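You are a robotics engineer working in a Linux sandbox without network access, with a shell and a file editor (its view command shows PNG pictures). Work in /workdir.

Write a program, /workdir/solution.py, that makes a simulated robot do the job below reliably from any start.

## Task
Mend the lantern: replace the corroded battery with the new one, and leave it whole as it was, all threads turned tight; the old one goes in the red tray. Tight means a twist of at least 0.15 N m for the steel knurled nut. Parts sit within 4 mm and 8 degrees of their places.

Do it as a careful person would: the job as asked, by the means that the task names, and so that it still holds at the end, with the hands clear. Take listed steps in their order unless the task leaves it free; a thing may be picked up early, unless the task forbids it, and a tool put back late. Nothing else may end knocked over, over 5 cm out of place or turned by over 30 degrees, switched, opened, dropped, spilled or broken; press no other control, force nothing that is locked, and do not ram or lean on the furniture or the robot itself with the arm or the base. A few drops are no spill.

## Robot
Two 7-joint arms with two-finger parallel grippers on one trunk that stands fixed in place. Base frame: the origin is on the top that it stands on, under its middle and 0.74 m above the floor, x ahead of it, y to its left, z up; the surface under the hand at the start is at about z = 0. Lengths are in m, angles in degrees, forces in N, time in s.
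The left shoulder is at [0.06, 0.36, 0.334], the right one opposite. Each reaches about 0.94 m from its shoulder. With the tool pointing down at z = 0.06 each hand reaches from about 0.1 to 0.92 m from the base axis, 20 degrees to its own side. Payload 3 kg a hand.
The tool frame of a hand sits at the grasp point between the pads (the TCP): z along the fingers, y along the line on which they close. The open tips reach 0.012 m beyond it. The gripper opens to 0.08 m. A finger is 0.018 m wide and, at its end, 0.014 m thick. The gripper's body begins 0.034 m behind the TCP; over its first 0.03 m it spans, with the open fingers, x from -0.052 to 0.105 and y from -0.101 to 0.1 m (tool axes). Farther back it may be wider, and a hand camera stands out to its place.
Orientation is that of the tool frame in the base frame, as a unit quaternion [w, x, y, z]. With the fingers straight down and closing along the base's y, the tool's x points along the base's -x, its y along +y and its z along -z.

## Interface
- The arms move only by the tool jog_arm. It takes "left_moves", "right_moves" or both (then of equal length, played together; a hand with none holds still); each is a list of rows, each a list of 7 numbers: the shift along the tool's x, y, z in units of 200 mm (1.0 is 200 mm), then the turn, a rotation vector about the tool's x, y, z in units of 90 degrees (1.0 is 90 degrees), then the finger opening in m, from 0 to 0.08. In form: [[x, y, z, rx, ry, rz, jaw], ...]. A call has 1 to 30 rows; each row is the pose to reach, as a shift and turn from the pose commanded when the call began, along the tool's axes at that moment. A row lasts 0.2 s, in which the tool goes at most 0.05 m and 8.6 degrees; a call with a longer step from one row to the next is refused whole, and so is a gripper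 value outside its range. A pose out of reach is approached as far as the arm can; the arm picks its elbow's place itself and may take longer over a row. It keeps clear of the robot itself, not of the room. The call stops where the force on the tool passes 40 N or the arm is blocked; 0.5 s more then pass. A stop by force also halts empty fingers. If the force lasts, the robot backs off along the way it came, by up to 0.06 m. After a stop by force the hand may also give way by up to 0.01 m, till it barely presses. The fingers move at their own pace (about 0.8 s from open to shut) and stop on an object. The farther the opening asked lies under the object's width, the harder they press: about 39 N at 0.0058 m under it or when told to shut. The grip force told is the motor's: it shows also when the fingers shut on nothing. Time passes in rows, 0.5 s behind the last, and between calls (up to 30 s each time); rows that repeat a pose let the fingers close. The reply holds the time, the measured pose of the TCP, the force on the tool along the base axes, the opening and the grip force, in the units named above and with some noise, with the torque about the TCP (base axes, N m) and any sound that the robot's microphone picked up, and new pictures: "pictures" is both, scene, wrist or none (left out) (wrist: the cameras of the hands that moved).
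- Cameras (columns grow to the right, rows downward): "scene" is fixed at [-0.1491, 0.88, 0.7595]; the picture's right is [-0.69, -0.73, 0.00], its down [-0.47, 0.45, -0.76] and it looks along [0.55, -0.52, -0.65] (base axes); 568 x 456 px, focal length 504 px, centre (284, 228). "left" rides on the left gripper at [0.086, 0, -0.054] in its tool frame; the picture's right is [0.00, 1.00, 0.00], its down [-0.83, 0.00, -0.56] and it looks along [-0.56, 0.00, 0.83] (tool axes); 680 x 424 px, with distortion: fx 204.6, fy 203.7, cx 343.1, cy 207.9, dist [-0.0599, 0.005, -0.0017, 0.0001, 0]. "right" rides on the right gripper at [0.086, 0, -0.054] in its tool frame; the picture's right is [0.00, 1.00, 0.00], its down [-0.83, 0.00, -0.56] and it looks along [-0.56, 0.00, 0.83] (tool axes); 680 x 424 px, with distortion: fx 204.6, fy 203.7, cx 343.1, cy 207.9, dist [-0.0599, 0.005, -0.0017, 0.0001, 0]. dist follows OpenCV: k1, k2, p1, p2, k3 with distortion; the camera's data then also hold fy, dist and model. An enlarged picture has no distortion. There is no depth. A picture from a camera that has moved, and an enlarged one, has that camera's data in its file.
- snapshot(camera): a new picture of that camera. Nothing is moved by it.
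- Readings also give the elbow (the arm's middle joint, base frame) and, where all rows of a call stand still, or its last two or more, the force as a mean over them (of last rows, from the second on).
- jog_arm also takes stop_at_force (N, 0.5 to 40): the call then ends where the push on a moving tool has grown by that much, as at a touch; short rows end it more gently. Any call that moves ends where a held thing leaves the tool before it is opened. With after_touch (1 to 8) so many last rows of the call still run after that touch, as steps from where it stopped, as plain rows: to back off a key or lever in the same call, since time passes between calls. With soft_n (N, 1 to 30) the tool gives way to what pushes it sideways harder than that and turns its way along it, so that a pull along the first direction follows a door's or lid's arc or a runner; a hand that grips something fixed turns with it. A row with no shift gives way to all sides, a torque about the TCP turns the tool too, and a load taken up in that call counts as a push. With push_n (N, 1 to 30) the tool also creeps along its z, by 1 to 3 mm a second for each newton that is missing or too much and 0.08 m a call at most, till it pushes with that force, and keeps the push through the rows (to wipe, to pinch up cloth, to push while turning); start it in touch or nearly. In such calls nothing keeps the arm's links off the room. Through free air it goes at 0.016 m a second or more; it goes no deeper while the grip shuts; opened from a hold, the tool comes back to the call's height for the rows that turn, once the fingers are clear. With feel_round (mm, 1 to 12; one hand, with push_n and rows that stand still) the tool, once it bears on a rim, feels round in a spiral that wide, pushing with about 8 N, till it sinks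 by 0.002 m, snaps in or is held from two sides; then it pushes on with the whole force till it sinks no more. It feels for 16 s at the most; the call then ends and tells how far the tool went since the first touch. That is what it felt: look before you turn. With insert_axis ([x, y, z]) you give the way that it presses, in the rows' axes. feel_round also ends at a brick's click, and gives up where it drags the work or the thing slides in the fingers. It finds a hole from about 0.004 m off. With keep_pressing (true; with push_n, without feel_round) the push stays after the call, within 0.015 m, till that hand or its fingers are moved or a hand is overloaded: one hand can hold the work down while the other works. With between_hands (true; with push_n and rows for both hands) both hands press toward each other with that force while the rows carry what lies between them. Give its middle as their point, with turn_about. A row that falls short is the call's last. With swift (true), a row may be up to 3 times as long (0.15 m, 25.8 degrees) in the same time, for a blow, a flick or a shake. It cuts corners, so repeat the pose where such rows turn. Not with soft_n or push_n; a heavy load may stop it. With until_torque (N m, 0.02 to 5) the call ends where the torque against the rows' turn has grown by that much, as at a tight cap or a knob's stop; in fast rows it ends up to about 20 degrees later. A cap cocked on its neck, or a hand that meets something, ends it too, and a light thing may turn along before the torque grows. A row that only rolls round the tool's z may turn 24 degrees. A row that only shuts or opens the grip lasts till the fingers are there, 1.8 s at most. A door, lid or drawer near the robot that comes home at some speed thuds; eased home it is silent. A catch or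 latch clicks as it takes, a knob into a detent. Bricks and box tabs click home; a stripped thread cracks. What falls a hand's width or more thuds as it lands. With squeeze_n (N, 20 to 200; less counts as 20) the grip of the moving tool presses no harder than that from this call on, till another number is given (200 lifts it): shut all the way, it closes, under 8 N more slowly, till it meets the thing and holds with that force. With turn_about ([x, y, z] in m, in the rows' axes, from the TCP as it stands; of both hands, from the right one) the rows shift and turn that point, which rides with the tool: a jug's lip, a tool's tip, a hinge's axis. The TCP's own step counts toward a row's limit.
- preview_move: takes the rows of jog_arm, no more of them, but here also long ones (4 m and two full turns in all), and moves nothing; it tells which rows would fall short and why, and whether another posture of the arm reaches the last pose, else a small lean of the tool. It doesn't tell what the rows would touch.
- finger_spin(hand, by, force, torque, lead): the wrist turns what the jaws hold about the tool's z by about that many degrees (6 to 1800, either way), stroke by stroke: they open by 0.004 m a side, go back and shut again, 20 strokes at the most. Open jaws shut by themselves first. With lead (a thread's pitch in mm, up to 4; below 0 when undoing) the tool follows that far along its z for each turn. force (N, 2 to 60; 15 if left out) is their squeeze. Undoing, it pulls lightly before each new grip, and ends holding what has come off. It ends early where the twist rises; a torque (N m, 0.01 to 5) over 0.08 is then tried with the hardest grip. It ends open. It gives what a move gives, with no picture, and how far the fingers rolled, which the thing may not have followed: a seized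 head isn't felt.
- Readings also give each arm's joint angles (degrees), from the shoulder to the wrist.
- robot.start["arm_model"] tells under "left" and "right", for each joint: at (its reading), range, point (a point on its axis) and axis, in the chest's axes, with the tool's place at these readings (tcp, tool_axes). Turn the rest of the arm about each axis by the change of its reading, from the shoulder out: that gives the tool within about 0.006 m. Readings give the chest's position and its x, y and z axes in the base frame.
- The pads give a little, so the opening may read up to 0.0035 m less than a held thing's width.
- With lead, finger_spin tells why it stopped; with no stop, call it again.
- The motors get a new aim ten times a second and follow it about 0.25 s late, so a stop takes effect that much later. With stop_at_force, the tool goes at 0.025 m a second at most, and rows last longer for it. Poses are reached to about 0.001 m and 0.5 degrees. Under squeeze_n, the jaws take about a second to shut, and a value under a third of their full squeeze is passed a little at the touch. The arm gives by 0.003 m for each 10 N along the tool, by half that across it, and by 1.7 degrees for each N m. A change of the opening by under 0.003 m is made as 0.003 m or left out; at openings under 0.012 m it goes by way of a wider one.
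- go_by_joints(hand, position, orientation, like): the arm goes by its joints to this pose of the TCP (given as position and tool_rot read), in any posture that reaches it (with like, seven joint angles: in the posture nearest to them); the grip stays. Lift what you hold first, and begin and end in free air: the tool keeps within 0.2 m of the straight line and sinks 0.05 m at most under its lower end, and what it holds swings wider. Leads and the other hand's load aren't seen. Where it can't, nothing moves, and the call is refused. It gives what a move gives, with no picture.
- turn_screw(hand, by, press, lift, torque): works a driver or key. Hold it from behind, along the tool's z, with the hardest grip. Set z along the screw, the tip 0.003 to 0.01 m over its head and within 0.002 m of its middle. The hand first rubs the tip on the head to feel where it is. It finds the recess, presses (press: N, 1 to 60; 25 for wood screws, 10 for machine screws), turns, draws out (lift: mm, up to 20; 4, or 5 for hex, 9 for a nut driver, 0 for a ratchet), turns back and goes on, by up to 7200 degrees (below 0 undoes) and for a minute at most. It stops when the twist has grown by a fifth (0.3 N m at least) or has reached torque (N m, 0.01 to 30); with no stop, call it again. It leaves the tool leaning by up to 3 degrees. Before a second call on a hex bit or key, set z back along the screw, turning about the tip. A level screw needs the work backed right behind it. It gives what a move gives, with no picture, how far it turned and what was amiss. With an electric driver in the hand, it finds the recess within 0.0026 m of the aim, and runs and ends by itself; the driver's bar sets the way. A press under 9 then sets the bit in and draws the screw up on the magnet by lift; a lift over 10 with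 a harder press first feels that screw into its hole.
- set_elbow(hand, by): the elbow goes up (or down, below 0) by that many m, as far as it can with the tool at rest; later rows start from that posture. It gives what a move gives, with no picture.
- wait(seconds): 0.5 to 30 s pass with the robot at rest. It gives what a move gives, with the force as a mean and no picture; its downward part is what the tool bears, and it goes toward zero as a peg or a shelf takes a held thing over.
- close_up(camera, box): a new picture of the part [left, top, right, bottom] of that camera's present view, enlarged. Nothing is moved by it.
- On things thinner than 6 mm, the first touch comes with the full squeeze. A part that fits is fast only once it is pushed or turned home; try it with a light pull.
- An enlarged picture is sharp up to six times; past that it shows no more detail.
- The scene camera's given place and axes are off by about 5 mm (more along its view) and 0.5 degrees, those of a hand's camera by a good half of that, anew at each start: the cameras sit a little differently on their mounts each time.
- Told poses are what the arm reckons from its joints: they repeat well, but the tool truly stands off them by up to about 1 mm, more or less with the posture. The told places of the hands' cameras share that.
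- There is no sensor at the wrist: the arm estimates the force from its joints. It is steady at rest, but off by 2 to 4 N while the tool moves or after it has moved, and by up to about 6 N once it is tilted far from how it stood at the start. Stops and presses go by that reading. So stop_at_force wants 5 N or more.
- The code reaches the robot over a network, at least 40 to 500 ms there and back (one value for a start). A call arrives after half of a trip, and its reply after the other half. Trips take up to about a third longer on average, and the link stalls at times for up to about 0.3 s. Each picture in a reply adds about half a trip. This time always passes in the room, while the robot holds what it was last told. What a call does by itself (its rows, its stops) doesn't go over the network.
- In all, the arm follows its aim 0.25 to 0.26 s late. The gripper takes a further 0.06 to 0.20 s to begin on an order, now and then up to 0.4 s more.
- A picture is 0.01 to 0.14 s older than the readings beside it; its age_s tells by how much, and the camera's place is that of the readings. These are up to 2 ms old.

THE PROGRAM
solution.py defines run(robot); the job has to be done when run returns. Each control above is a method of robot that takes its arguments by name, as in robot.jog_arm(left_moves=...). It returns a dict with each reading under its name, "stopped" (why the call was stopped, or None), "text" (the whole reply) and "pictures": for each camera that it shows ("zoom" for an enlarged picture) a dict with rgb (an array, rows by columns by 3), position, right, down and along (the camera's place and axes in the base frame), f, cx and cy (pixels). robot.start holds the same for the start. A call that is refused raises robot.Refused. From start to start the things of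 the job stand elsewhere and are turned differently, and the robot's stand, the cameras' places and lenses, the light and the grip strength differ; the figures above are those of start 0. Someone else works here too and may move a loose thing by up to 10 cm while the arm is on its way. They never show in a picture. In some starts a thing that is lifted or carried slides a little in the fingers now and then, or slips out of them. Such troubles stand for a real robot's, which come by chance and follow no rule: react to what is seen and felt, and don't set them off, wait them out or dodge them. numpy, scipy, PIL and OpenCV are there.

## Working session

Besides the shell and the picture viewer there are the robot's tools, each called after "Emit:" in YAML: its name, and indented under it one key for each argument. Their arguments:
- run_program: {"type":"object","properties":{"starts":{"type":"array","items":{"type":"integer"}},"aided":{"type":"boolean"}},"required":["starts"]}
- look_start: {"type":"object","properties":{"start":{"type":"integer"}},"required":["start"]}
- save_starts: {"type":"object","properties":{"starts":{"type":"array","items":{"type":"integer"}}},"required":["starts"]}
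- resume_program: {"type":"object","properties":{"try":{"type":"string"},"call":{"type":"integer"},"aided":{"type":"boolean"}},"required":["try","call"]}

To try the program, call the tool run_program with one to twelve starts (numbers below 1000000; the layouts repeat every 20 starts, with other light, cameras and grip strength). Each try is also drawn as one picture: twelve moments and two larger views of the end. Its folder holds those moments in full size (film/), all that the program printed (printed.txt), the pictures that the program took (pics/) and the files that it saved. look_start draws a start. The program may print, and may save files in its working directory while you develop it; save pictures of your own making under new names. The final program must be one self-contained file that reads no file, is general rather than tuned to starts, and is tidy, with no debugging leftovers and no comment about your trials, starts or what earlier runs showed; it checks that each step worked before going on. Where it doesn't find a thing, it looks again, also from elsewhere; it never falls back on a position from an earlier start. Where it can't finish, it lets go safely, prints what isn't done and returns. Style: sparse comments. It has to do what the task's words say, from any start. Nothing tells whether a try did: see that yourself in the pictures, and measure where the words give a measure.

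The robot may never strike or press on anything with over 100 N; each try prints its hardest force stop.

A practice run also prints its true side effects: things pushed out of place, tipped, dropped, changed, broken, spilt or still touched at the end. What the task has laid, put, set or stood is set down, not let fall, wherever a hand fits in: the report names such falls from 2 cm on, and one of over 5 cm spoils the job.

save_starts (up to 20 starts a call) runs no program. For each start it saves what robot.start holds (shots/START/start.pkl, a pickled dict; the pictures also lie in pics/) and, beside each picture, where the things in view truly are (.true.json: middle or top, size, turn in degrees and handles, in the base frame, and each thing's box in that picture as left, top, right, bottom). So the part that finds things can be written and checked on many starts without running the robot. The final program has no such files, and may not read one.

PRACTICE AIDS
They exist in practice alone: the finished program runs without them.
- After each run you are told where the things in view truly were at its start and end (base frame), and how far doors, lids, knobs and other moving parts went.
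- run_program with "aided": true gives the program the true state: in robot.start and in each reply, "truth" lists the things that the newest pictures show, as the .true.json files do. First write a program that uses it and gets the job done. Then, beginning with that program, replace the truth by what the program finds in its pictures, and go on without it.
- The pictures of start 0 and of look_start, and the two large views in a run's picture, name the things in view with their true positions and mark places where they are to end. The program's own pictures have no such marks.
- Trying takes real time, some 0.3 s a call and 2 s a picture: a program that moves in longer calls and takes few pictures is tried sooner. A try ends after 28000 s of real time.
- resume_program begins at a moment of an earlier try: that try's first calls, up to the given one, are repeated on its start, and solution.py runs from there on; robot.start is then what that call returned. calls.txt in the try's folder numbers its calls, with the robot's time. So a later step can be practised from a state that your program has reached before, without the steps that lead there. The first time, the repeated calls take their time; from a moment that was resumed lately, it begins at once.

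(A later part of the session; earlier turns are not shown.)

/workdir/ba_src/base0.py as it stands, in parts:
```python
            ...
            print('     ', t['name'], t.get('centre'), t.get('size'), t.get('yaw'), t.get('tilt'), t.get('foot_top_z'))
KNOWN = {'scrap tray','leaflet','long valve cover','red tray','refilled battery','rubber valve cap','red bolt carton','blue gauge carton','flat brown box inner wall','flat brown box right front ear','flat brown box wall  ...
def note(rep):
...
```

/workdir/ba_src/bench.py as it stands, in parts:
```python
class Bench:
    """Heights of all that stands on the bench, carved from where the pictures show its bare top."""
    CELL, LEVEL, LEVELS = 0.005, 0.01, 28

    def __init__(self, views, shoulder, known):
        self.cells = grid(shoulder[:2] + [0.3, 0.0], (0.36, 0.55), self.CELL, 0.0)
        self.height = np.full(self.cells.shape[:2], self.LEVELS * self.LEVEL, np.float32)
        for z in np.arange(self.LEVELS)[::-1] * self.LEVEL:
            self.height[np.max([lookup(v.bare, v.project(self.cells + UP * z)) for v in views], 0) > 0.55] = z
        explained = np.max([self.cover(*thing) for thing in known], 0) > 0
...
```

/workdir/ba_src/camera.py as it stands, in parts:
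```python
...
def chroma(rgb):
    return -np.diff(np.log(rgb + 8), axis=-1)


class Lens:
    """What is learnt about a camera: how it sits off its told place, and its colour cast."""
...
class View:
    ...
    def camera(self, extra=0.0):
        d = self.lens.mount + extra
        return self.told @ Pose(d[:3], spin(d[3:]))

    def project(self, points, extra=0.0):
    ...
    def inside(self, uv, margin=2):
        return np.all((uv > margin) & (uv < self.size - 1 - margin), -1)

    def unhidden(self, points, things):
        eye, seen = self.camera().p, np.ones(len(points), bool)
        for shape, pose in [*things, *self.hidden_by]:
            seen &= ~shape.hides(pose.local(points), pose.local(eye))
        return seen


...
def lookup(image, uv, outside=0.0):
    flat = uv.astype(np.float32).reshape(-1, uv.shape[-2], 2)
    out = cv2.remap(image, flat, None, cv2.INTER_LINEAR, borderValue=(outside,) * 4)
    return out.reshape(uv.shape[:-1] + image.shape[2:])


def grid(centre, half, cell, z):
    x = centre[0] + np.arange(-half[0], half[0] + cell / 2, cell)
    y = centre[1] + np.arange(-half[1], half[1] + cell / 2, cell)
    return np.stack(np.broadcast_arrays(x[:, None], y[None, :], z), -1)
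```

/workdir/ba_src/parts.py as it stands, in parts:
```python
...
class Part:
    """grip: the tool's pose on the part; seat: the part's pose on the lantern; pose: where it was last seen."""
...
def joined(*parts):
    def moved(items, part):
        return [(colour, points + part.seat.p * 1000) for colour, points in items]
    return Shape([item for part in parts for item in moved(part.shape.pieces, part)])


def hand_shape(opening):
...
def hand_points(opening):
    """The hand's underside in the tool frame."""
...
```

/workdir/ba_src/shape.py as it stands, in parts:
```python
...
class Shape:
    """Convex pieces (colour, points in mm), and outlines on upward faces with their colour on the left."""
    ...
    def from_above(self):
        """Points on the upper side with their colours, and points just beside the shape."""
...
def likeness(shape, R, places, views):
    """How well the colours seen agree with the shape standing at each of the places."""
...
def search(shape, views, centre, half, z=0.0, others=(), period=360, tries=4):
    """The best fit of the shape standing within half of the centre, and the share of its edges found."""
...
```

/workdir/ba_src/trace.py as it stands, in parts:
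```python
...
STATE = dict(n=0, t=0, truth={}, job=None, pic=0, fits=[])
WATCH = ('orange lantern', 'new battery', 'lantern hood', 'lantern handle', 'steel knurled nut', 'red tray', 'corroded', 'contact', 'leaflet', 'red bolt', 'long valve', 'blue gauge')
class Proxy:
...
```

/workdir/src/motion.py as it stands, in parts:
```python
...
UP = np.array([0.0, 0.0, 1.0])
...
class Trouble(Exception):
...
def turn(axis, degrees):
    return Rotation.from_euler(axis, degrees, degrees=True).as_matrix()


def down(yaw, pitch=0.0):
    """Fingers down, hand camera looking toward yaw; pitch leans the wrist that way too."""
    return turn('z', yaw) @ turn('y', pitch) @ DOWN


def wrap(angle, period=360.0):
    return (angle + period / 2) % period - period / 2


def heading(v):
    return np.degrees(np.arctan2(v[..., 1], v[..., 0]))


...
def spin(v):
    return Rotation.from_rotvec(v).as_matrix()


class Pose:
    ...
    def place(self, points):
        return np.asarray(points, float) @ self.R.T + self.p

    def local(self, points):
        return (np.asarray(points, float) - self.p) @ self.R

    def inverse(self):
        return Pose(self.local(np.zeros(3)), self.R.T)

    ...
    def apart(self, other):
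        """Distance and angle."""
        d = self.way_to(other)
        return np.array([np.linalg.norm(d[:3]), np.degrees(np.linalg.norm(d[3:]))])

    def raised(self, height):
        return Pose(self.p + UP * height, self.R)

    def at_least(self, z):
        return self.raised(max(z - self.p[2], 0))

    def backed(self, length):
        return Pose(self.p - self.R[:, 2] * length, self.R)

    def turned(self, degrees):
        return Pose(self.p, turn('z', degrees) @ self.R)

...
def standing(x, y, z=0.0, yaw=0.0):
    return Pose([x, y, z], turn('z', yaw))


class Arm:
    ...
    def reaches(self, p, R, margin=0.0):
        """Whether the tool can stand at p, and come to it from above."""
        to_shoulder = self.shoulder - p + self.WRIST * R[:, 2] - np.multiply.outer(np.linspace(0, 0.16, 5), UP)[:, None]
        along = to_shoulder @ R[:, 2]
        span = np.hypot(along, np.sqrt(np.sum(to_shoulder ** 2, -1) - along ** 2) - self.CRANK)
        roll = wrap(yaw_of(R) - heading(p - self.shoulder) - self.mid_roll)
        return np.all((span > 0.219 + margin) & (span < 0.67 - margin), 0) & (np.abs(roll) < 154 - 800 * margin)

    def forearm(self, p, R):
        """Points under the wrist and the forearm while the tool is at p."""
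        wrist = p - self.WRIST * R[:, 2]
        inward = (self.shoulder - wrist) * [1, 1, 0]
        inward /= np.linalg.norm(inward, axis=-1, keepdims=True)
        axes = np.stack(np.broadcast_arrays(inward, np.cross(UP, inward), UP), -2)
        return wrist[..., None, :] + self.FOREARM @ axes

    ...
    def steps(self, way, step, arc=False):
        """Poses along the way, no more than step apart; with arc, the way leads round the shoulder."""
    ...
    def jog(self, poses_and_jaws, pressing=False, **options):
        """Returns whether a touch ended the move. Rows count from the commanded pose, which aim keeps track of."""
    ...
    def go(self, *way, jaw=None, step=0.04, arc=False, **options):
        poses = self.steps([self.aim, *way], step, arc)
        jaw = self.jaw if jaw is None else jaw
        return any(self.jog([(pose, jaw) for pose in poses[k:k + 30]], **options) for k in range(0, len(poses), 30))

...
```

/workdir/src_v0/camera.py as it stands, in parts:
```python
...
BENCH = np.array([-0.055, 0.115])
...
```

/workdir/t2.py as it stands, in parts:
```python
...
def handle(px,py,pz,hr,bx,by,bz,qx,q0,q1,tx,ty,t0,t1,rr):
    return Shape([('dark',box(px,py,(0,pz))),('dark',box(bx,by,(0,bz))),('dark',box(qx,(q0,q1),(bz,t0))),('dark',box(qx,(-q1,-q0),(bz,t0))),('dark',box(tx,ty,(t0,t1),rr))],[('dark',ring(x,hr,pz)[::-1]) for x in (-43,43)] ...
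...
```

```bash
cd /workdir && cat > src/plan.py <<'E'


def cramp(room):
    return 1000 * np.maximum(0.03 - room, 0) ** 2


class Scene:
    """What is known of the things, and the choice of places and grips with room for the arm."""
    SPARE = 0.008

    def __init__(self, arm):
        self.arm, self.bench = arm, None
        self.body = Part('lantern', BODY, 0.016, (0.162, 90))
        self.old = Part('corroded battery', BATTERY, 0.047, (0.0995, 0), (0, 0.005))
        self.new = Part('new battery', BATTERY, 0.047, (0.0995, 0), (0, 0.005))
        self.bridge = Part('contact bridge', BRIDGE, 0.0194, (0.0145, 0), (0, 0.105), 180)
        self.hood = Part('hood', HOOD, 0.058, (0.04, 0), (0, 0.078), 180)
        self.handle = Part('handle', HANDLE, 0.016, (0.038, 90), (0, 0.125), 180)
        self.nuts = [Part('nut', NUT, 0.022, (0.016, 0), (x * STUD / 1000, 0.131), 12) for x in (-1, 1)]
        self.tray = Part('red tray', TRAY, period=90)
        self.mounted = [self.old, self.bridge, self.hood, self.handle, *self.nuts]
        self.parts = [self.body, *self.mounted, self.new, self.tray]
        self.whole = joined(self.body, self.hood, self.handle, *self.nuts)

    def things(self, *without):
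        return [(part.shape, part.pose) for part in self.parts if part.pose and part not in without]

    def put_lantern(self, pose):
        for part in self.mounted:
            part.pose = pose @ (self.body.pose.inverse() @ part.pose if part.pose else part.seat)
        self.body.pose = pose

    def seat(self, part):
        return (self.body.pose @ part.seat).raised(part.proud)

    def seated(self, part):
        off = self.seat(part).inverse() @ part.pose
        return part in self.mounted and np.linalg.norm(off.p) < 0.0035 and off.R[2, 2] > 0.998

    def in_tray(self, part):
        return np.abs(self.tray.pose.local(part.pose.p)[:2]).max() < 0.045

    def room(self, *without):
        return self.bench.room(self.things(*without))

    def clearance(self, gap, p, R, opening):
        return np.minimum(gap(p[..., None, :] + hand_points(opening) @ R.T), gap(self.arm.forearm(p, R)))

    def spots(self, shape, grips, gap, places, yaws):
        """Poses of the shape at which all its grips are in reach, with the room that shape and arm have there."""
        found = []
        for yaw in yaws:
            R = turn('z', yaw)
            free = places[gap(places[:, None]) > 0.01]
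            free = free[np.all([self.arm.reaches(free + R @ grip.p, R @ grip.R, self.SPARE) for grip, _ in grips], 0)]
            rooms = np.min([gap(free[:, None] + shape.cloud @ R.T)]
                           + [self.clearance(gap, free + R @ grip.p, R @ grip.R, opening) for grip, opening in grips], 0)
            found += [(Pose(p, R), room) for p, room in zip(free, rooms) if room > 0.006]
        return found

    def parking(self, part, grips):
        """A free place on the bench, near the lantern."""
        gap = self.bench.room([*self.things(part), (FILLING, self.tray.pose)])
        places = self.bench.cells[::2, ::2].reshape(-1, 3)
        found = self.spots(part.shape, [(grip, part.opening) for grip in grips], gap, places, range(0, 360, 20))
        if not found:
            raise Trouble(f'no free place for the {part.name}')
        return min(found, key=lambda f: cramp(f[1]) + np.linalg.norm(f[0].p - self.body.pose.p)
                   + 0.0003 * abs(wrap(f[0].yaw - part.pose.yaw)))[0]

    def best_grip(self, part, grips, gap, *other_poses):
        """Of the grips, the earliest with room for the arm, and its cost."""
        costs = []
        for k, grip in enumerate(grips):
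            tools = [(pose @ grip).backed(back) for pose in (part.pose, *other_poses) for back in (0, HOVER)]
            if not all(self.arm.reaches(tool.p, tool.R, 0.004 * (grip is not part.grip)) for tool in tools):
                costs.append(np.inf)
                continue
            room = min(self.clearance(gap, tool.p, tool.R, part.opening) for tool in tools)
            costs.append(cramp(room) + 0.001 * k + 0.6 * (grip is not part.grip) if room > 0.002 else np.inf)
        return grips[np.argmin(costs)], min(costs)

    def work_place(self, hold):
        """Where the upright hand reaches the whole lantern, with a free way there."""
        gap, start = self.room(self.body, *self.mounted), self.body.pose
        grips = [(hold, self.body.opening)] + [(part.seat @ part.grip, part.opening) for part in (self.old, self.handle)]
        grips += [(nut.seat @ nut.grip.turned(side * STROKE), NUT_OPENING) for nut in self.nuts for side in (-1, 1)]
        places = grid(start.p + [0.08, 0, 0], (0.14, 0.2), 0.01, 0.0).reshape(-1, 3)
        found = self.spots(self.whole, grips, gap, places, start.yaw + np.arange(-60, 61, 10))

        def own_cost(pose, room):
            return cramp(room) + np.linalg.norm(pose.p - start.p) + 0.0005 * abs(wrap(pose.yaw - start.yaw))

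        best = (np.inf, None)
        for pose, room in sorted(found, key=lambda f: own_cost(*f))[:400]:
            if own_cost(pose, room) > best[0]:
                break
            way = np.array([gap((tool @ hold.inverse()).place(self.whole.cloud))
                            for tool in self.arm.steps([start @ hold, pose @ hold], 0.015)])
            fetch = self.best_grip(self.new, self.new.grips, self.bench.room([(BODY, pose)]))[1]
            best = min(best, (own_cost(pose, room) + np.mean(cramp(way)) + cramp(2 * way.min()) + fetch, pose),
                       key=lambda b: b[0])
        if best[1] is None:
            raise Trouble('no free place to work on the lantern')
        return best[1]

    def tray_place(self, hold):
        """The tool's pose that stands the old battery in the tray, leaning no more than reach demands."""
        gap, best = self.room(self.old), (np.inf, None)
        places = self.tray.pose.place(grid((0, 0), (0.02, 0.02), 0.01, 0.004).reshape(-1, 3))
        outward = turn('z', heading(self.tray.pose.p - self.arm.shoulder))[:, 1]
        for lean in range(0, 17, 2):
            for yaw in range(0, 360, 15):
                R = spin(outward * np.radians(lean)) @ turn('z', yaw)
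                lowest = (BATTERY.corners @ R.T)[:, 2].min()
                tools = places + R @ hold.p - UP * lowest
                costs = (cramp(self.clearance(gap, tools, R @ hold.R, self.old.opening)) + 0.01 * lean
                         + np.linalg.norm(places - self.tray.pose.p, axis=1) + 0.0001 * abs(wrap(yaw - self.old.pose.yaw)))
                costs[~self.arm.reaches(tools, R @ hold.R, self.SPARE)] = np.inf
                best = min(best, (costs.min(), Pose(tools[costs.argmin()], R @ hold.R)), key=lambda b: b[0])
        if best[1] is None:
            raise Trouble('the tray is out of reach')
        return best[1]
E
cat > src/look.py <<'E'


class Watcher(Scene):
    """Keeps the scene up to date with the left hand's camera."""
    HIGH = 0.33

    def __init__(self, robot):
        super().__init__(Arm(robot, 'left'))
        self.robot, self.lens, self.missing = robot, Lens(), []
        self.wide = View(robot.start['pictures']['left'], self.lens)
        self.eye = self.arm.tool.inverse() @ self.wide.told
        self.area = self.arm.shoulder * [1, 1, 0] + [0.2, 0.05, 0]

    def picture(self, *things):
        """The hand camera's view, enlarged on the things if any are given."""
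        hand = [(hand_shape(self.arm.width), self.arm.tool)]
        if not things:
            return View(self.robot.snapshot(camera='left')['pictures']['left'], self.lens, hand)
        self.wide.told, size = self.arm.tool @ self.eye, self.wide.size
        uv = np.clip(self.wide.project(np.vstack([pose.place(shape.corners) for shape, pose in things])), 0, size)
        half = size * np.clip(np.max((np.ptp(uv, axis=0) + 40) / size), 0.2, 0.95) / 2
        middle = np.clip((uv.min(0) + uv.max(0)) / 2, half, size - half)
        box = np.concatenate([middle - half, middle + half]).round().astype(int).tolist()
        return View(self.robot.close_up(camera='left', box=box)['pictures']['zoom'], self.lens, hand)

    def look_from(self, tool, *things):
        self.arm.go(self.arm.aim.at_least(self.HIGH), tool, arc=True)
        return self.picture(*things)

    def lose(self, part):
        self.missing.append(part)
        raise Trouble(f'the {part.name} is not where it was')

    def survey(self):
        stands = ((0.28, 0.22, 0.33, 30, 25), (0.3, -0.06, 0.33, -15, 25), (0.41, 0.04, 0.36, -175, 0))
        views = [self.look_from(Pose(self.arm.shoulder * [1, 1, 0] + [x, y, z], down(yaw, pitch)))
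                 for x, y, z, yaw, pitch in stands]
        ground = grid(self.area + [0.04, 0, 0], (0.15, 0.3), 0.005, 0.0)
        self.lens.cast = np.nanmedian([lookup(chroma(v.smooth), v.project(ground), np.nan) for v in views], (0, 1, 2)) - BENCH
        for part in (self.body, self.new, self.tray):
            if not self.spot(part, views[:2], self.area, (0.2, 0.33)):
                self.find(part)
            elif part is self.body:
                self.put_lantern(fit(self.whole, part.pose, views, reach=0.006, calibrate=True)[0])
        self.bench = Bench(views, self.arm.shoulder, self.things())

    def spot(self, part, views, centre, half):
        """Search the views for a part that stands on the bench."""
        along = [self.body, *self.mounted] if part is self.body else [part]
        shape = joined(*along) if along[1:] else part.shape
        pose, share = search(shape, views, centre, half, self.things(*along), part.period)
        if share < 0.4:
            return False
        if part is self.body:
            self.put_lantern(pose)
        else:
            change = wrap(pose.yaw - part.pose.yaw) if part.pose else 0.0
            part.pose = pose.turned(wrap(change, part.period) - change)
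        return True

    def find(self, part):
        """Look for a part from above, ever farther round its last place."""
        centre = part.pose.p * [1, 1, 0] if part.pose else self.area
        away = (centre - self.arm.shoulder) * [1, 1, 0]
        above = centre + away * (np.clip(0.0, 0.34 / np.linalg.norm(away) - 1, 0.5 / np.linalg.norm(away) - 1)) + UP * self.HIGH
        for half, yaws in ((0.12, (-90, -165)), (0.16, (0, 75)), (0.32, (30, -60, -165))):
            field = (Shape([('grey', box(half * 1000, half * 1000, (0, 100)))]), Pose(centre))
            views = [self.look_from(Pose(above, down(heading(away) + yaw)), field) for yaw in yaws]
            if self.spot(part, views, centre, (half, half)):
                return
        raise Trouble(f'the {part.name} is nowhere to be seen')

    def watch(self):
        """Notice if the bare bench shows where a thing should stand."""
        view = self.picture()
        for part in (self.new, self.tray, self.hood):
            if part not in self.mounted and part.pose.p[2] < 0.01:
                points = part.pose.place(part.shape.from_above[0])
                shown = view.inside(view.project(points)) & view.unhidden(points, self.things(part))
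                if shown.mean() > 0.5 and lookup(view.bare, view.project(points[shown])).mean() > 0.5:
                    self.lose(part)

    def fit_lantern(self, view, *guesses):
        shell = [part for part in (self.hood, self.handle) if part in self.mounted]
        shape = joined(self.body, *shell) if shell else BODY
        pose, share = best_fit(shape, guesses or [self.body.pose], view, others=self.things(self.body, *shell))
        if share < 0.35:
            self.lose(self.body)
        self.put_lantern(pose)

    def see(self, part):
        """Measure the part's place anew, from near by."""
        on_lantern = part is self.body or part in self.mounted
        view = self.picture((part.shape, part.pose), *[(BODY, self.body.pose)] * on_lantern)
        if on_lantern:
            self.fit_lantern(view)
        if part is not self.body:
            pose, share = fit(part.shape, part.pose, [view], others=self.things(part))
            if share < 0.4:
                self.lose(part)
            part.pose = Pose(pose.p, part.pose.R) if part in self.nuts else pose
        if part is self.new:
            part.pose = max((part.pose.turned(k) for k in (0, 90, 180, 270)),
                            key=lambda pose: likeness(BATTERY, pose.R, pose.p[None], [view])[0])

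    def see_on_studs(self, part):
        """Whether a part that fell is on the lantern, at its seat or stuck above it."""
        seat = self.seat(part)
        view = self.picture((part.shape, seat), (BODY, self.body.pose))
        guesses = [seat.raised(height) for height in np.arange(0, min(STUD_TOP - seat.p[2], 0.075) + 0.004, 0.006)]
        pose, share = best_fit(part.shape, guesses, view, STUCK, self.things(part))
        if share > 0.45:
            part.pose = pose
        return share > 0.45
E
cat > src/job.py <<'E'


class Job(Watcher):
    def __init__(self, robot):
        super().__init__(robot)
        self.held = self.hold = self.sighted = self.home = None
        self.tight = []

    def travel(self, goal):
        """Up, across and down to the goal, high enough to pass over everything."""
        start, cloud = self.arm.aim, hand_points(self.arm.jaw)
        if self.held:
            cloud = np.vstack([cloud, self.hold.place(self.held.shape.cloud)])
        gap = self.room(self.held)

        def room(tool, sag=0.0):
            return gap(np.vstack([tool.place(cloud), self.arm.forearm(tool.p, tool.R)]) - UP * sag)

        wanted = np.clip(min(room(start), room(goal)), 0.012, 0.025)
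        lowest = min(start.p[2], goal.p[2])
        if np.linalg.norm((goal.p - start.p)[:2]) > 0.04:
            lowest = max(lowest, 0.115 - (cloud @ goal.R[2]).min())
        for z in np.arange(lowest, max(lowest, 0.42) + 0.001, 0.01):
            way = [start.at_least(z), goal.at_least(z)]
            if min(room(tool, 0.008) for tool in self.arm.steps(way, 0.015, arc=True)) >= wanted:
                break
        self.arm.go(*way, goal, arc=True)

    def calibrate(self):
        views = []
        for yaw, z in ((-90, 0.25), (0, 0.21), (90, 0.25), (180, 0.22)):
            self.travel(self.body.pose @ Pose([0, 0, z], down(yaw)))
            views.append(self.picture((self.whole, self.body.pose)))
            if yaw == -90:
                self.fit_lantern(views[0])
        self.put_lantern(fit(self.whole, self.body.pose, views, calibrate=True)[0])

    def approach(self, part, grip, opening):
        self.arm.jaw = opening
        self.travel((part.pose @ grip).backed(HOVER))
        before = part.pose
        self.see(part)
        if before.apart(part.pose)[1] > 20:
            raise Trouble(f'the {part.name} stands turned')
        tool = part.pose @ grip
        self.arm.go(tool.backed(HOVER - 0.015))
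        if self.arm.go(tool, step=0.004, stop_at_force=7):
            raise Trouble(f'the hand met something at the {part.name}')

    def close_on(self, part):
        self.arm.grip(0.0)
        if not self.holds(part):
            raise Trouble(f'no grip on the {part.name}')

    def holds(self, part):
        return self.arm.jaw == 0 and -0.005 < self.arm.width - part.width < 0.003

    def take(self, part, grip):
        self.close_on(part)
        off = (part.pose @ grip).local(self.arm.tool.p)
        self.held, self.hold = part, Pose(-off * [1, 0, 1]) @ grip.inverse()

    def sight(self):
        """Note how the part looks in the fingers, to tell later how far it slid."""
        view = self.picture((self.held.shape, self.held.pose))
        tool = view.told @ self.eye.inverse()
        doubt = np.kron(np.eye(2), tool.R) @ np.diag([0.003, 0.001, 0.003, 0.01, 0.02, 0.01])
        self.sighted = tool.inverse() @ fit(self.held.shape, tool @ self.hold, [view], doubt, self.things(self.held))[0]

    def see_hold(self):
        """Correct the hold for a slide, and measure the lantern in the same picture."""
        part, pose = self.held, self.arm.tool @ self.hold
        view = self.picture((part.shape, pose), (BODY, self.body.pose))
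        tool = view.told @ self.eye.inverse()
        before = tool @ self.sighted
        now, share = best_fit(part.shape, [before.raised(-drop) for drop in (0, 0.004, 0.008, 0.012)], view, SLID,
                              self.things(part), 0.003)
        if share < 0.45:
            raise Trouble(f'the {part.name} has shifted in the fingers')
        slide = Pose((now.p - before.p) @ tool.R)
        self.hold, self.sighted = slide @ self.hold, slide @ self.sighted
        part.pose = tool @ self.hold
        self.fit_lantern(view)

    def lower(self, tool, force=6):
        """Down till the load bears; returns by how much the tool stays above its goal."""
        self.arm.go(tool.raised(-0.004), step=0.0025, stop_at_force=force)
        return self.arm.tool.p[2] - tool.p[2]

    def open(self, part):
        self.held = None
        self.arm.grip(NUT_OPENING if part in self.nuts and part in self.mounted else part.opening)

    def let_go(self, part):
        self.open(part)
        self.arm.go(self.arm.aim.backed(HOVER), step=0.02)
        self.see(part)

    def carry_lantern(self, goal=None):
        """By its handle and just off the bench; with no goal, to where the upright hand reaches it."""
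        grip, cost = self.best_grip(self.body, self.body.grips, self.room(self.body, *self.mounted), *[goal] * bool(goal))
        if cost == np.inf:
            raise Trouble('no grip on the lantern is in reach')
        self.approach(self.body, grip, self.body.opening)
        self.watch()
        self.home = self.home or self.body.pose
        goal = goal or self.work_place(grip)
        self.take(self.body, grip)
        self.arm.go(self.arm.aim.raised(0.011), step=0.004)
        self.arm.go((goal @ grip).raised(0.011), step=0.012)
        self.lower(goal @ grip)
        self.put_lantern(goal)
        self.let_go(self.body)

    def at_nut(self, nut, angle=0.0):
        return (standing(*nut.pose.p[:2], self.seat(nut).p[2], self.body.pose.yaw) @ nut.grip).turned(angle)

    def wind(self, nut, degrees):
        nut.slack = min(nut.slack + degrees, THREAD)
        nut.pose = standing(*nut.pose.p[:2], self.seat(nut).p[2], self.body.pose.yaw)

    def follow(self, nut, angles):
        """See how far the lantern has turned about the nut; the angles are guesses."""
        pivot, before = Pose(nut.pose.p), self.body.pose
        self.fit_lantern(self.picture((BODY, before), (HANDLE, self.handle.pose)),
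                         *[pivot.turned(angle) @ pivot.inverse() @ before for angle in angles])
        return wrap(self.body.pose.yaw - before.yaw)

    def spin_nut(self, nut, sign, strokes):
        """Quick strokes on a nut that runs free; a sign above 0 undoes."""
        self.arm.go(self.at_nut(nut, -sign * STROKE), jaw=NUT_OPENING)
        rows, swing = [], sign * np.linspace(-STROKE, STROKE, 5)
        for _ in range(strokes):
            for angle in swing:
                rows.append((self.at_nut(nut, angle), 0.0))
                self.wind(nut, sign * 2 * STROKE / len(swing))
            rows += [(self.at_nut(nut, angle), NUT_OPENING) for angle in swing[::-1]]
        self.arm.jog(rows)
        self.follow(nut, (0, 6 * sign))

    def wrench(self, nut, sign, steps):
        """A slow stroke that presses the lantern to the bench, whose friction then sets the twist.

        Returns whether the nut took the lantern along under the full push.
        """
        self.arm.go(self.at_nut(nut, -sign * STROKE), jaw=NUT_OPENING)
        self.close_on(nut)
        height, firm = self.arm.tool.p[2], False
        self.arm.go(self.arm.aim.raised(-PUSH), step=0.004, pressing=True)
        self.follow(nut, (0,))
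        for _ in range(steps):
            self.arm.go(self.arm.aim.turned(sign * 10), pressing=True)
            followed = self.follow(nut, (0, 5 * sign, 10 * sign))
            self.wind(nut, sign * 10 - followed)
            sunk = height - self.arm.tool.p[2] > 0.003
            firm = sign * followed > 5 and self.arm.load > 17 and not sunk
            if sunk or sign * followed > 5:
                break
        self.arm.go(self.arm.aim.raised(PUSH - 0.001), step=0.004, pressing=True)
        self.open(nut)
        return firm

    def unscrew(self, nut):
        nut.pose = Pose(nut.pose.p, self.body.pose.R)
        self.approach(nut, nut.grip, NUT_OPENING)
        if nut.slack < 30 and self.wrench(nut, 1, 4) and self.wrench(nut, 1, 4):
            raise Trouble('a nut is seized')
        for _ in range(16):
            if nut.slack >= THREAD:
                self.arm.go(self.at_nut(nut))
                self.take(nut, nut.grip)
                if not self.arm.go(self.arm.aim.raised(0.006), step=0.001, stop_at_force=6):
                    return
                self.open(nut)
            self.spin_nut(nut, 1, 3)
        raise Trouble('a nut does not come off')

    def screw_on(self, nut):
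        while nut.slack > 2 * STROKE + 30:
            self.spin_nut(nut, -1, int(min(3, (nut.slack - 30) // (2 * STROKE))))
        while nut.slack > -720:
            if self.wrench(nut, -1, 8):
                nut.slack = 0
                self.tight.append(nut)
                self.arm.go(self.at_nut(nut))
                return
        nut.slack = THREAD
        raise Trouble('a nut does not turn tight')

    def take_off(self, part):
        if part in self.nuts:
            self.unscrew(part)
        else:
            self.approach(part, part.grip, part.opening)
            self.take(part, part.grip)
        self.mounted.remove(part)
        self.arm.go(self.arm.aim.raised(CLEAR - (self.arm.aim @ self.hold).p[2]), step=0.006)
        part.pose = self.arm.tool @ self.hold
        self.watch()

    def set_down(self, tool, floor=0.0):
        part, pose = self.held, tool @ self.hold
        self.travel(tool.raised(0.04))
        if floor:
            self.see(self.tray)
        if not -0.004 < self.lower(tool) < 0.024:
            raise Trouble(f'the {part.name} does not reach the bench')
        part.pose = standing(*pose.p[:2], floor, pose.yaw)
        self.let_go(part)

    def park(self, part):
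        self.set_down(self.parking(part, [self.hold.inverse(), part.grip]) @ self.hold.inverse())

    def pick_up(self, part):
        """Where the plain grip is out of reach, first bring the part to where it is not."""
        for _ in range(3):
            if part in self.nuts:
                grips = [part.grip.turned(wrap(k * side)) for k in range(0, 181, 20) for side in (1, -1)]
                part.pose = part.pose @ self.best_grip(part, grips, self.room(part))[0] @ part.grip.inverse()
            grip, cost = self.best_grip(part, part.grips, self.room(part))
            if cost == np.inf:
                break
            self.approach(part, grip, part.opening)
            self.take(part, grip)
            if grip is part.grip:
                self.sight()
            self.arm.go(self.arm.aim.raised(0.02), step=0.006)
            if grip is part.grip:
                return
            self.park(part)
        raise Trouble(f'no grip on the {part.name} is in reach')

    def put_on(self, part):
        """Over the studs and down; where it catches on an edge, feel round for the way in."""
        def at(height, shift=np.zeros(3)):
            return self.seat(part).raised(height) @ Pose(shift) @ self.hold.inverse()

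        clear = CLEAR - self.seat(part).p[2]
        self.travel(at(clear + 0.022) if part in self.nuts else at(clear) @ Pose([-0.045, 0, 0]))
        self.see_hold()
        self.arm.go(at(clear))
        left = self.lower(at(0))
        for k, shift in enumerate([np.zeros(3), *PROBES]):
            if left < 0.0025:
                break
            self.arm.go(self.arm.aim.raised(0.003))
            if k == 0:
                self.see_hold()
            self.arm.go(at(self.arm.aim.p[2] - at(0).p[2], shift))
            left = self.lower(at(0, shift), 9)
        if abs(left) > 0.0035:
            raise Trouble(f'the {part.name} does not go home')
        part.pose = self.seat(part)
        self.mounted.append(part)

    def remove(self, part):
        if part in self.mounted:
            self.take_off(part)
            if part is not self.old:
                self.park(part)
        if part is self.old and not self.in_tray(part):
            if not self.held:
                self.pick_up(part)
            self.set_down(self.tray_place(self.hold.inverse()), 0.004)

    def refit(self, part):
        if part in self.mounted and not self.seated(part):
            self.remove(part)
        if part not in self.mounted:
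            self.pick_up(part)
            self.put_on(part)
            self.open(part)
        else:
            self.approach(part, part.grip, NUT_OPENING if part in self.nuts else part.opening)
        if part in self.nuts and part not in self.tight:
            self.screw_on(part)
        self.let_go(part)
        if not self.seated(part):
            raise Trouble(f'the {part.name} is off its place')

    def free_hand(self):
        """Set down what the hand still holds, and leave the things."""
        part = self.held
        if part and part not in self.mounted:
            pose = self.arm.tool @ self.hold
            if part is self.body:
                self.put_lantern(standing(*pose.p[:2], 0, pose.yaw))
            else:
                part.pose = pose
            if not self.holds(part):
                self.missing.append(part)
            elif part is self.body:
                self.lower(part.pose @ self.hold.inverse())
            else:
                return self.park(part)
        self.held = None
        self.arm.go(self.arm.tool, pressing=True)
        self.arm.grip(max(self.arm.jaw, min(self.arm.width + 0.008, 0.08)))
        self.arm.go(self.arm.aim.backed(0.04), step=0.01)

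    def recover(self):
        self.free_hand()
        while self.missing:
            part = self.missing[0]
            if part in self.mounted:
                self.mounted.remove(part)
            if part not in (self.body, self.tray) and np.linalg.norm((part.pose.p - self.seat(part).p)[:2]) < 0.06:
                self.arm.jaw = part.opening
                self.travel(self.seat(part).raised(HOVER).at_least(CLEAR - 0.05) @ part.grip)
                if self.see_on_studs(part):
                    self.mounted.append(part)
            if part not in self.mounted:
                self.find(part)
            self.missing = [other for other in self.missing if other is not part]

    def persist(self, step, *args):
        for attempt in range(7, -1, -1):
            try:
                if attempt < 7:
                    self.recover()
                return step(*args)
            except (Trouble, self.robot.Refused) as trouble:
                if not attempt:
                    raise Trouble(trouble)

    def work(self):
        Arm(self.robot, 'right').go(Pose([0.45, -0.12, 0.40], down(30)), arc=True)
        self.persist(self.survey)
        self.persist(self.carry_lantern)
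        self.persist(self.calibrate)
        for part in (*self.nuts, self.handle, self.hood, self.bridge, self.old):
            self.persist(self.remove, part)
        for part in (self.new, self.bridge, self.hood, self.handle, *self.nuts[::-1]):
            self.persist(self.refit, part)
        self.persist(self.carry_lantern, self.home)
        self.arm.go(self.arm.aim.at_least(self.HIGH))


def run(robot):
    job = Job(robot)
    try:
        job.work()
    except (Trouble, robot.Refused) as trouble:
        print('Not done:', trouble)
        try:
            job.free_hand()
        except (Trouble, robot.Refused) as trouble:
            print('The hand is not free:', trouble)
E
cat ba.out | tail -11
```

```text
[39, 74, 32, 72, 98, 97, 53, 37]
{'LIDDED': 0.62, 'WHOLE': 0.74, 'NUT': 0.54, 'HANDLE': 0.63, 'HOODED': 0.74, 'HOOD': 0.62, 'BODY': 0.86, 'BRIDGE': 0.58, 'BATTERY': 0.51}
{'bw': 23.52, 'bc': 1.99, 'tr': 2.81, 'tx': 13.05, 'tt': 105.14, 'r0': -21.17, 'r1': -4.96, 'ry': 19.23, 'lx': 51.56, 'ly': 28.83, 'm0': 23.22, 'm1': 37.15, 'my1': 61.05, 'm2': 39.4, 'my2': 75.19, 'mz': 40.15, 'sr': 2.91, 'st': 146.77, 'sc': 2.36, 'well': 24.54, 'k0': -38.01, 'k1': -27.9, 'ky': 20.1, 'gx': 48.64, 'gy': 10.1, 'gh': 3.72, 'gt': 12.6, 'gth': 4.24, 'g0': 18.0, 'g1': 39.19, 'gw': 4.09, 'hx': 52.78, 'hy': 28.92, 'hh': 4.17, 'ax': 51.89, 'ay': 11.9, 'aw': 6.59, 'a0': 32.8, 'a1': 39.74, 'bx': 7.82, 'by': 41.86, 'b0': 30.42, 'b1': 43.92, 'bcn': 3.02, 'ah': 3.56, 'n0': 8.0, 'n1': 10.65, 'nc': 2.26, 'nh': 3.04}
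{'LIDDED': 0.69, 'WHOLE': 0.79, 'NUT': 0.62, 'HANDLE': 0.76, 'HOODED': 0.79, 'HOOD': 0.72, 'BODY': 0.88, 'BRIDGE': 0.78, 'BATTERY': 0.68}
{'bw': 23.46, 'bc': 1.93, 'tr': 2.85, 'tx': 13.08, 'tt': 104.97, 'r0': -21.1, 'r1': -4.94, 'ry': 19.14, 'lx': 51.34, 'ly': 28.75, 'm0': 23.13, 'm1': 37.02, 'my1': 60.87, 'm2': 39.26, 'my2': 74.95, 'mz': 40.3, 'sr': 2.91, 'st': 146.62, 'sc': 2.4, 'well': 24.44, 'k0': -37.87, 'k1': -27.78, 'ky': 20.05, 'gx': 48.63, 'gy': 10.08, 'gh': 3.66, 'gt': 12.77, 'gth': 4.45, 'g0': 17.93, 'g1': 39.13, 'gw': 4.08, 'hx': 52.67, 'hy': 28.85, 'hh': 4.16, 'ax': 51.79, 'ay': 11.86, 'aw': 6.53, 'a0': 32.7, 'a1': 39.6, 'bx': 7.75, 'by': 41.79, 'b0': 30.32, 'b1': 43.87, 'bcn': 3.08, 'ah': 3.49, 'n0': 7.44, 'n1': 10.58, 'nc': 2.52, 'nh': 3.03}
{'LIDDED': 0.73, 'WHOLE': 0.8, 'NUT': 0.64, 'HANDLE': 0.81, 'HOODED': 0.8, 'HOOD': 0.76, 'BODY': 0.88, 'BRIDGE': 0.84, 'BATTERY': 0.75}
{'bw': 23.44, 'bc': 1.93, 'tr': 2.9, 'tx': 13.1, 'tt': 104.86, 'r0': -21.08, 'r1': -4.93, 'ry': 19.11, 'lx': 51.27, 'ly': 28.72, 'm0': 23.04, 'm1': 36.97, 'my1': 60.8, 'm2': 39.22, 'my2': 74.85, 'mz': 40.38, 'sr': 2.93, 'st': 146.58, 'sc': 2.43, 'well': 24.4, 'k0': -37.81, 'k1': -27.74, 'ky': 20.03, 'gx': 48.6, 'gy': 10.06, 'gh': 3.64, 'gt': 12.89, 'gth': 4.55, 'g0': 17.89, 'g1': 39.09, 'gw': 4.08, 'hx': 52.64, 'hy': 28.83, 'hh': 4.19, 'ax': 51.74, 'ay': 11.84, 'aw': 6.49, 'a0': 32.66, 'a1': 39.53, 'bx': 7.73, 'by': 41.77, 'b0': 30.29, 'b1': 43.86, 'bcn': 3.13, 'ah': 3.5, 'n0': 7.44, 'n1': 10.56, 'nc': 2.6, 'nh': 3.03}
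{'LIDDED': 0.74, 'WHOLE': 0.8, 'NUT': 0.64, 'HANDLE': 0.81, 'HOODED': 0.8, 'HOOD': 0.76, 'BODY': 0.89, 'BRIDGE': 0.86, 'BATTERY': 0.78}
{'bw': 23.42, 'bc': 1.91, 'tr': 2.92, 'tx': 13.1, 'tt': 104.82, 'r0': -21.07, 'r1': -4.93, 'ry': 19.09, 'lx': 51.25, 'ly': 28.7, 'm0': 22.99, 'm1': 36.95, 'my1': 60.76, 'm2': 39.2, 'my2': 74.79, 'mz': 40.42, 'sr': 2.94, 'st': 146.56, 'sc': 2.45, 'well': 24.38, 'k0': -37.79, 'k1': -27.72, 'ky': 20.02, 'gx': 48.59, 'gy': 10.06, 'gh': 3.63, 'gt': 12.97, 'gth': 4.61, 'g0': 17.88, 'g1': 39.08, 'gw': 4.08, 'hx': 52.65, 'hy': 28.82, 'hh': 4.22, 'ax': 51.71, 'ay': 11.84, 'aw': 6.48, 'a0': 32.64, 'a1': 39.5, 'bx': 7.72, 'by': 41.76, 'b0': 30.26, 'b1': 43.86, 'bcn': 3.16, 'ah': 3.51, 'n0': 7.44, 'n1': 10.55, 'nc': 2.65, 'nh': 3.03}
{'LIDDED': 0.74, 'WHOLE': 0.8, 'NUT': 0.66, 'HANDLE': 0.82, 'HOODED': 0.8, 'HOOD': 0.77, 'BODY': 0.89, 'BRIDGE': 0.88, 'BATTERY': 0.8}
{'bw': 23.41, 'bc': 1.89, 'tr': 2.96, 'tx': 13.09, 'tt': 104.8, 'r0': -21.07, 'r1': -4.94, 'ry': 19.08, 'lx': 51.25, 'ly': 28.7, 'm0': 22.95, 'm1': 36.95, 'my1': 60.75, 'm2': 39.2, 'my2': 74.78, 'mz': 40.43, 'sr': 2.95, 'st': 146.58, 'sc': 2.45, 'well': 24.37, 'k0': -37.78, 'k1': -27.71, 'ky': 20.02, 'gx': 48.58, 'gy': 10.05, 'gh': 3.63, 'gt': 13.01, 'gth': 4.63, 'g0': 17.87, 'g1': 39.06, 'gw': 4.08, 'hx': 52.69, 'hy': 28.82, 'hh': 4.25, 'ax': 51.7, 'ay': 11.83, 'aw': 6.47, 'a0': 32.63, 'a1': 39.48, 'bx': 7.72, 'by': 41.76, 'b0': 30.24, 'b1': 43.87, 'bcn': 3.2, 'ah': 3.52, 'n0': 7.09, 'n1': 10.54, 'nc': 2.66, 'nh': 3.03}
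```

```bash
cd /workdir && ls && cat build.sh && wc -l src/*.py && tail -30 ba.out
```

```text
__pycache__
ba.out
ba.py
ba_src
build.sh
dev.py
geo.py
ik.py
kin.py
mont.py
pics
runs
shots
solution.py
src
src_v0
start0
t1.py
t2.py
t3.py
t4.py
t5.py
t6.py
t7.py
t8.py
tab.py
tv.sh
v
#!/bin/sh
cd /workdir/src && cat motion.py camera.py shape.py parts.py bench.py plan.py job.py "$@" > ../solution.py && cd .. && python3 -m py_compile solution.py && wc -l solution.py
   72 src/base0.py
   44 src/bench.py
   95 src/camera.py
   15 src/dev.py
  348 src/job.py
  114 src/look.py
  179 src/motion.py
   76 src/parts.py
  123 src/plan.py
  190 src/shape.py
   71 src/trace.py
   41 src/x1.py
   34 src/x2.py
 1402 total
[39, 74, 32, 72, 98, 97, 53, 37]
{'LIDDED': 0.62, 'WHOLE': 0.74, 'NUT': 0.54, 'HANDLE': 0.63, 'HOODED': 0.74, 'HOOD': 0.62, 'BODY': 0.86, 'BRIDGE': 0.58, 'BATTERY': 0.51}
{'bw': 23.52, 'bc': 1.99, 'tr': 2.81, 'tx': 13.05, 'tt': 105.14, 'r0': -21.17, 'r1': -4.96, 'ry': 19.23, 'lx': 51.56, 'ly': 28.83, 'm0': 23.22, 'm1': 37.15, 'my1': 61.05, 'm2': 39.4, 'my2': 75.19, 'mz': 40.15, 'sr': 2.91, 'st': 146.77, 'sc': 2.36, 'well': 24.54, 'k0': -38.01, 'k1': -27.9, 'ky': 20.1, 'gx': 48.64, 'gy': 10.1, 'gh': 3.72, 'gt': 12.6, 'gth': 4.24, 'g0': 18.0, 'g1': 39.19, 'gw': 4.09, 'hx': 52.78, 'hy': 28.92, 'hh': 4.17, 'ax': 51.89, 'ay': 11.9, 'aw': 6.59, 'a0': 32.8, 'a1': 39.74, 'bx': 7.82, 'by': 41.86, 'b0': 30.42, 'b1': 43.92, 'bcn': 3.02, 'ah': 3.56, 'n0': 8.0, 'n1': 10.65, 'nc': 2.26, 'nh': 3.04}
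{'LIDDED': 0.69, 'WHOLE': 0.79, 'NUT': 0.62, 'HANDLE': 0.76, 'HOODED': 0.79, 'HOOD': 0.72, 'BODY': 0.88, 'BRIDGE': 0.78, 'BATTERY': 0.68}
{'bw': 23.46, 'bc': 1.93, 'tr': 2.85, 'tx': 13.08, 'tt': 104.97, 'r0': -21.1, 'r1': -4.94, 'ry': 19.14, 'lx': 51.34, 'ly': 28.75, 'm0': 23.13, 'm1': 37.02, 'my1': 60.87, 'm2': 39.26, 'my2': 74.95, 'mz': 40.3, 'sr': 2.91, 'st': 146.62, 'sc': 2.4, 'well': 24.44, 'k0': -37.87, 'k1': -27.78, 'ky': 20.05, 'gx': 48.63, 'gy': 10.08, 'gh': 3.66, 'gt': 12.77, 'gth': 4.45, 'g0': 17.93, 'g1': 39.13, 'gw': 4.08, 'hx': 52.67, 'hy': 28.85, 'hh': 4.16, 'ax': 51.79, 'ay': 11.86, 'aw': 6.53, 'a0': 32.7, 'a1': 39.6, 'bx': 7.75, 'by': 41.79, 'b0': 30.32, 'b1': 43.87, 'bcn': 3.08, 'ah': 3.49, 'n0': 7.44, 'n1': 10.58, 'nc': 2.52, 'nh': 3.03}
{'LIDDED': 0.73, 'WHOLE': 0.8, 'NUT': 0.64, 'HANDLE': 0.81, 'HOODED': 0.8, 'HOOD': 0.76, 'BODY': 0.88, 'BRIDGE': 0.84, 'BATTERY': 0.75}
{'bw': 23.44, 'bc': 1.93, 'tr': 2.9, 'tx': 13.1, 'tt': 104.86, 'r0': -21.08, 'r1': -4.93, 'ry': 19.11, 'lx': 51.27, 'ly': 28.72, 'm0': 23.04, 'm1': 36.97, 'my1': 60.8, 'm2': 39.22, 'my2': 74.85, 'mz': 40.38, 'sr': 2.93, 'st': 146.58, 'sc': 2.43, 'well': 24.4, 'k0': -37.81, 'k1': -27.74, 'ky': 20.03, 'gx': 48.6, 'gy': 10.06, 'gh': 3.64, 'gt': 12.89, 'gth': 4.55, 'g0': 17.89, 'g1': 39.09, 'gw': 4.08, 'hx': 52.64, 'hy': 28.83, 'hh': 4.19, 'ax': 51.74, 'ay': 11.84, 'aw': 6.49, 'a0': 32.66, 'a1': 39.53, 'bx': 7.73, 'by': 41.77, 'b0': 30.29, 'b1': 43.86, 'bcn': 3.13, 'ah': 3.5, 'n0': 7.44, 'n1': 10.56, 'nc': 2.6, 'nh': 3.03}
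{'LIDDED': 0.74, 'WHOLE': 0.8, 'NUT': 0.64, 'HANDLE': 0.81, 'HOODED': 0.8, 'HOOD': 0.76, 'BODY': 0.89, 'BRIDGE': 0.86, 'BATTERY': 0.78}
{'bw': 23.42, 'bc': 1.91, 'tr': 2.92, 'tx': 13.1, 'tt': 104.82, 'r0': -21.07, 'r1': -4.93, 'ry': 19.09, 'lx': 51.25, 'ly': 28.7, 'm0': 22.99, 'm1': 36.95, 'my1': 60.76, 'm2': 39.2, 'my2': 74.79, 'mz': 40.42, 'sr': 2.94, 'st': 146.56, 'sc': 2.45, 'well': 24.38, 'k0': -37.79, 'k1': -27.72, 'ky': 20.02, 'gx': 48.59, 'gy': 10.06, 'gh': 3.63, 'gt': 12.97, 'gth': 4.61, 'g0': 17.88, 'g1': 39.08, 'gw': 4.08, 'hx': 52.65, 'hy': 28.82, 'hh': 4.22, 'ax': 51.71, 'ay': 11.84, 'aw': 6.48, 'a0': 32.64, 'a1': 39.5, 'bx': 7.72, 'by': 41.76, 'b0': 30.26, 'b1': 43.86, 'bcn': 3.16, 'ah': 3.51, 'n0': 7.44, 'n1': 10.55, 'nc': 2.65, 'nh': 3.03}
{'LIDDED': 0.74, 'WHOLE': 0.8, 'NUT': 0.66, 'HANDLE': 0.82, 'HOODED': 0.8, 'HOOD': 0.77, 'BODY': 0.89, 'BRIDGE': 0.88, 'BATTERY': 0.8}
{'bw': 23.41, 'bc': 1.89, 'tr': 2.96, 'tx': 13.09, 'tt': 104.8, 'r0': -21.07, 'r1': -4.94, 'ry': 19.08, 'lx': 51.25, 'ly': 28.7, 'm0': 22.95, 'm1': 36.95, 'my1': 60.75, 'm2': 39.2, 'my2': 74.78, 'mz': 40.43, 'sr': 2.95, 'st': 146.58, 'sc': 2.45, 'well': 24.37, 'k0': -37.78, 'k1': -27.71, 'ky': 20.02, 'gx': 48.58, 'gy': 10.05, 'gh': 3.63, 'gt': 13.01, 'gth': 4.63, 'g0': 17.87, 'g1': 39.06, 'gw': 4.08, 'hx': 52.69, 'hy': 28.82, 'hh': 4.25, 'ax': 51.7, 'ay': 11.83, 'aw': 6.47, 'a0': 32.63, 'a1': 39.48, 'bx': 7.72, 'by': 41.76, 'b0': 30.24, 'b1': 43.87, 'bcn': 3.2, 'ah': 3.52, 'n0': 7.09, 'n1': 10.54, 'nc': 2.66, 'nh': 3.03}
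```

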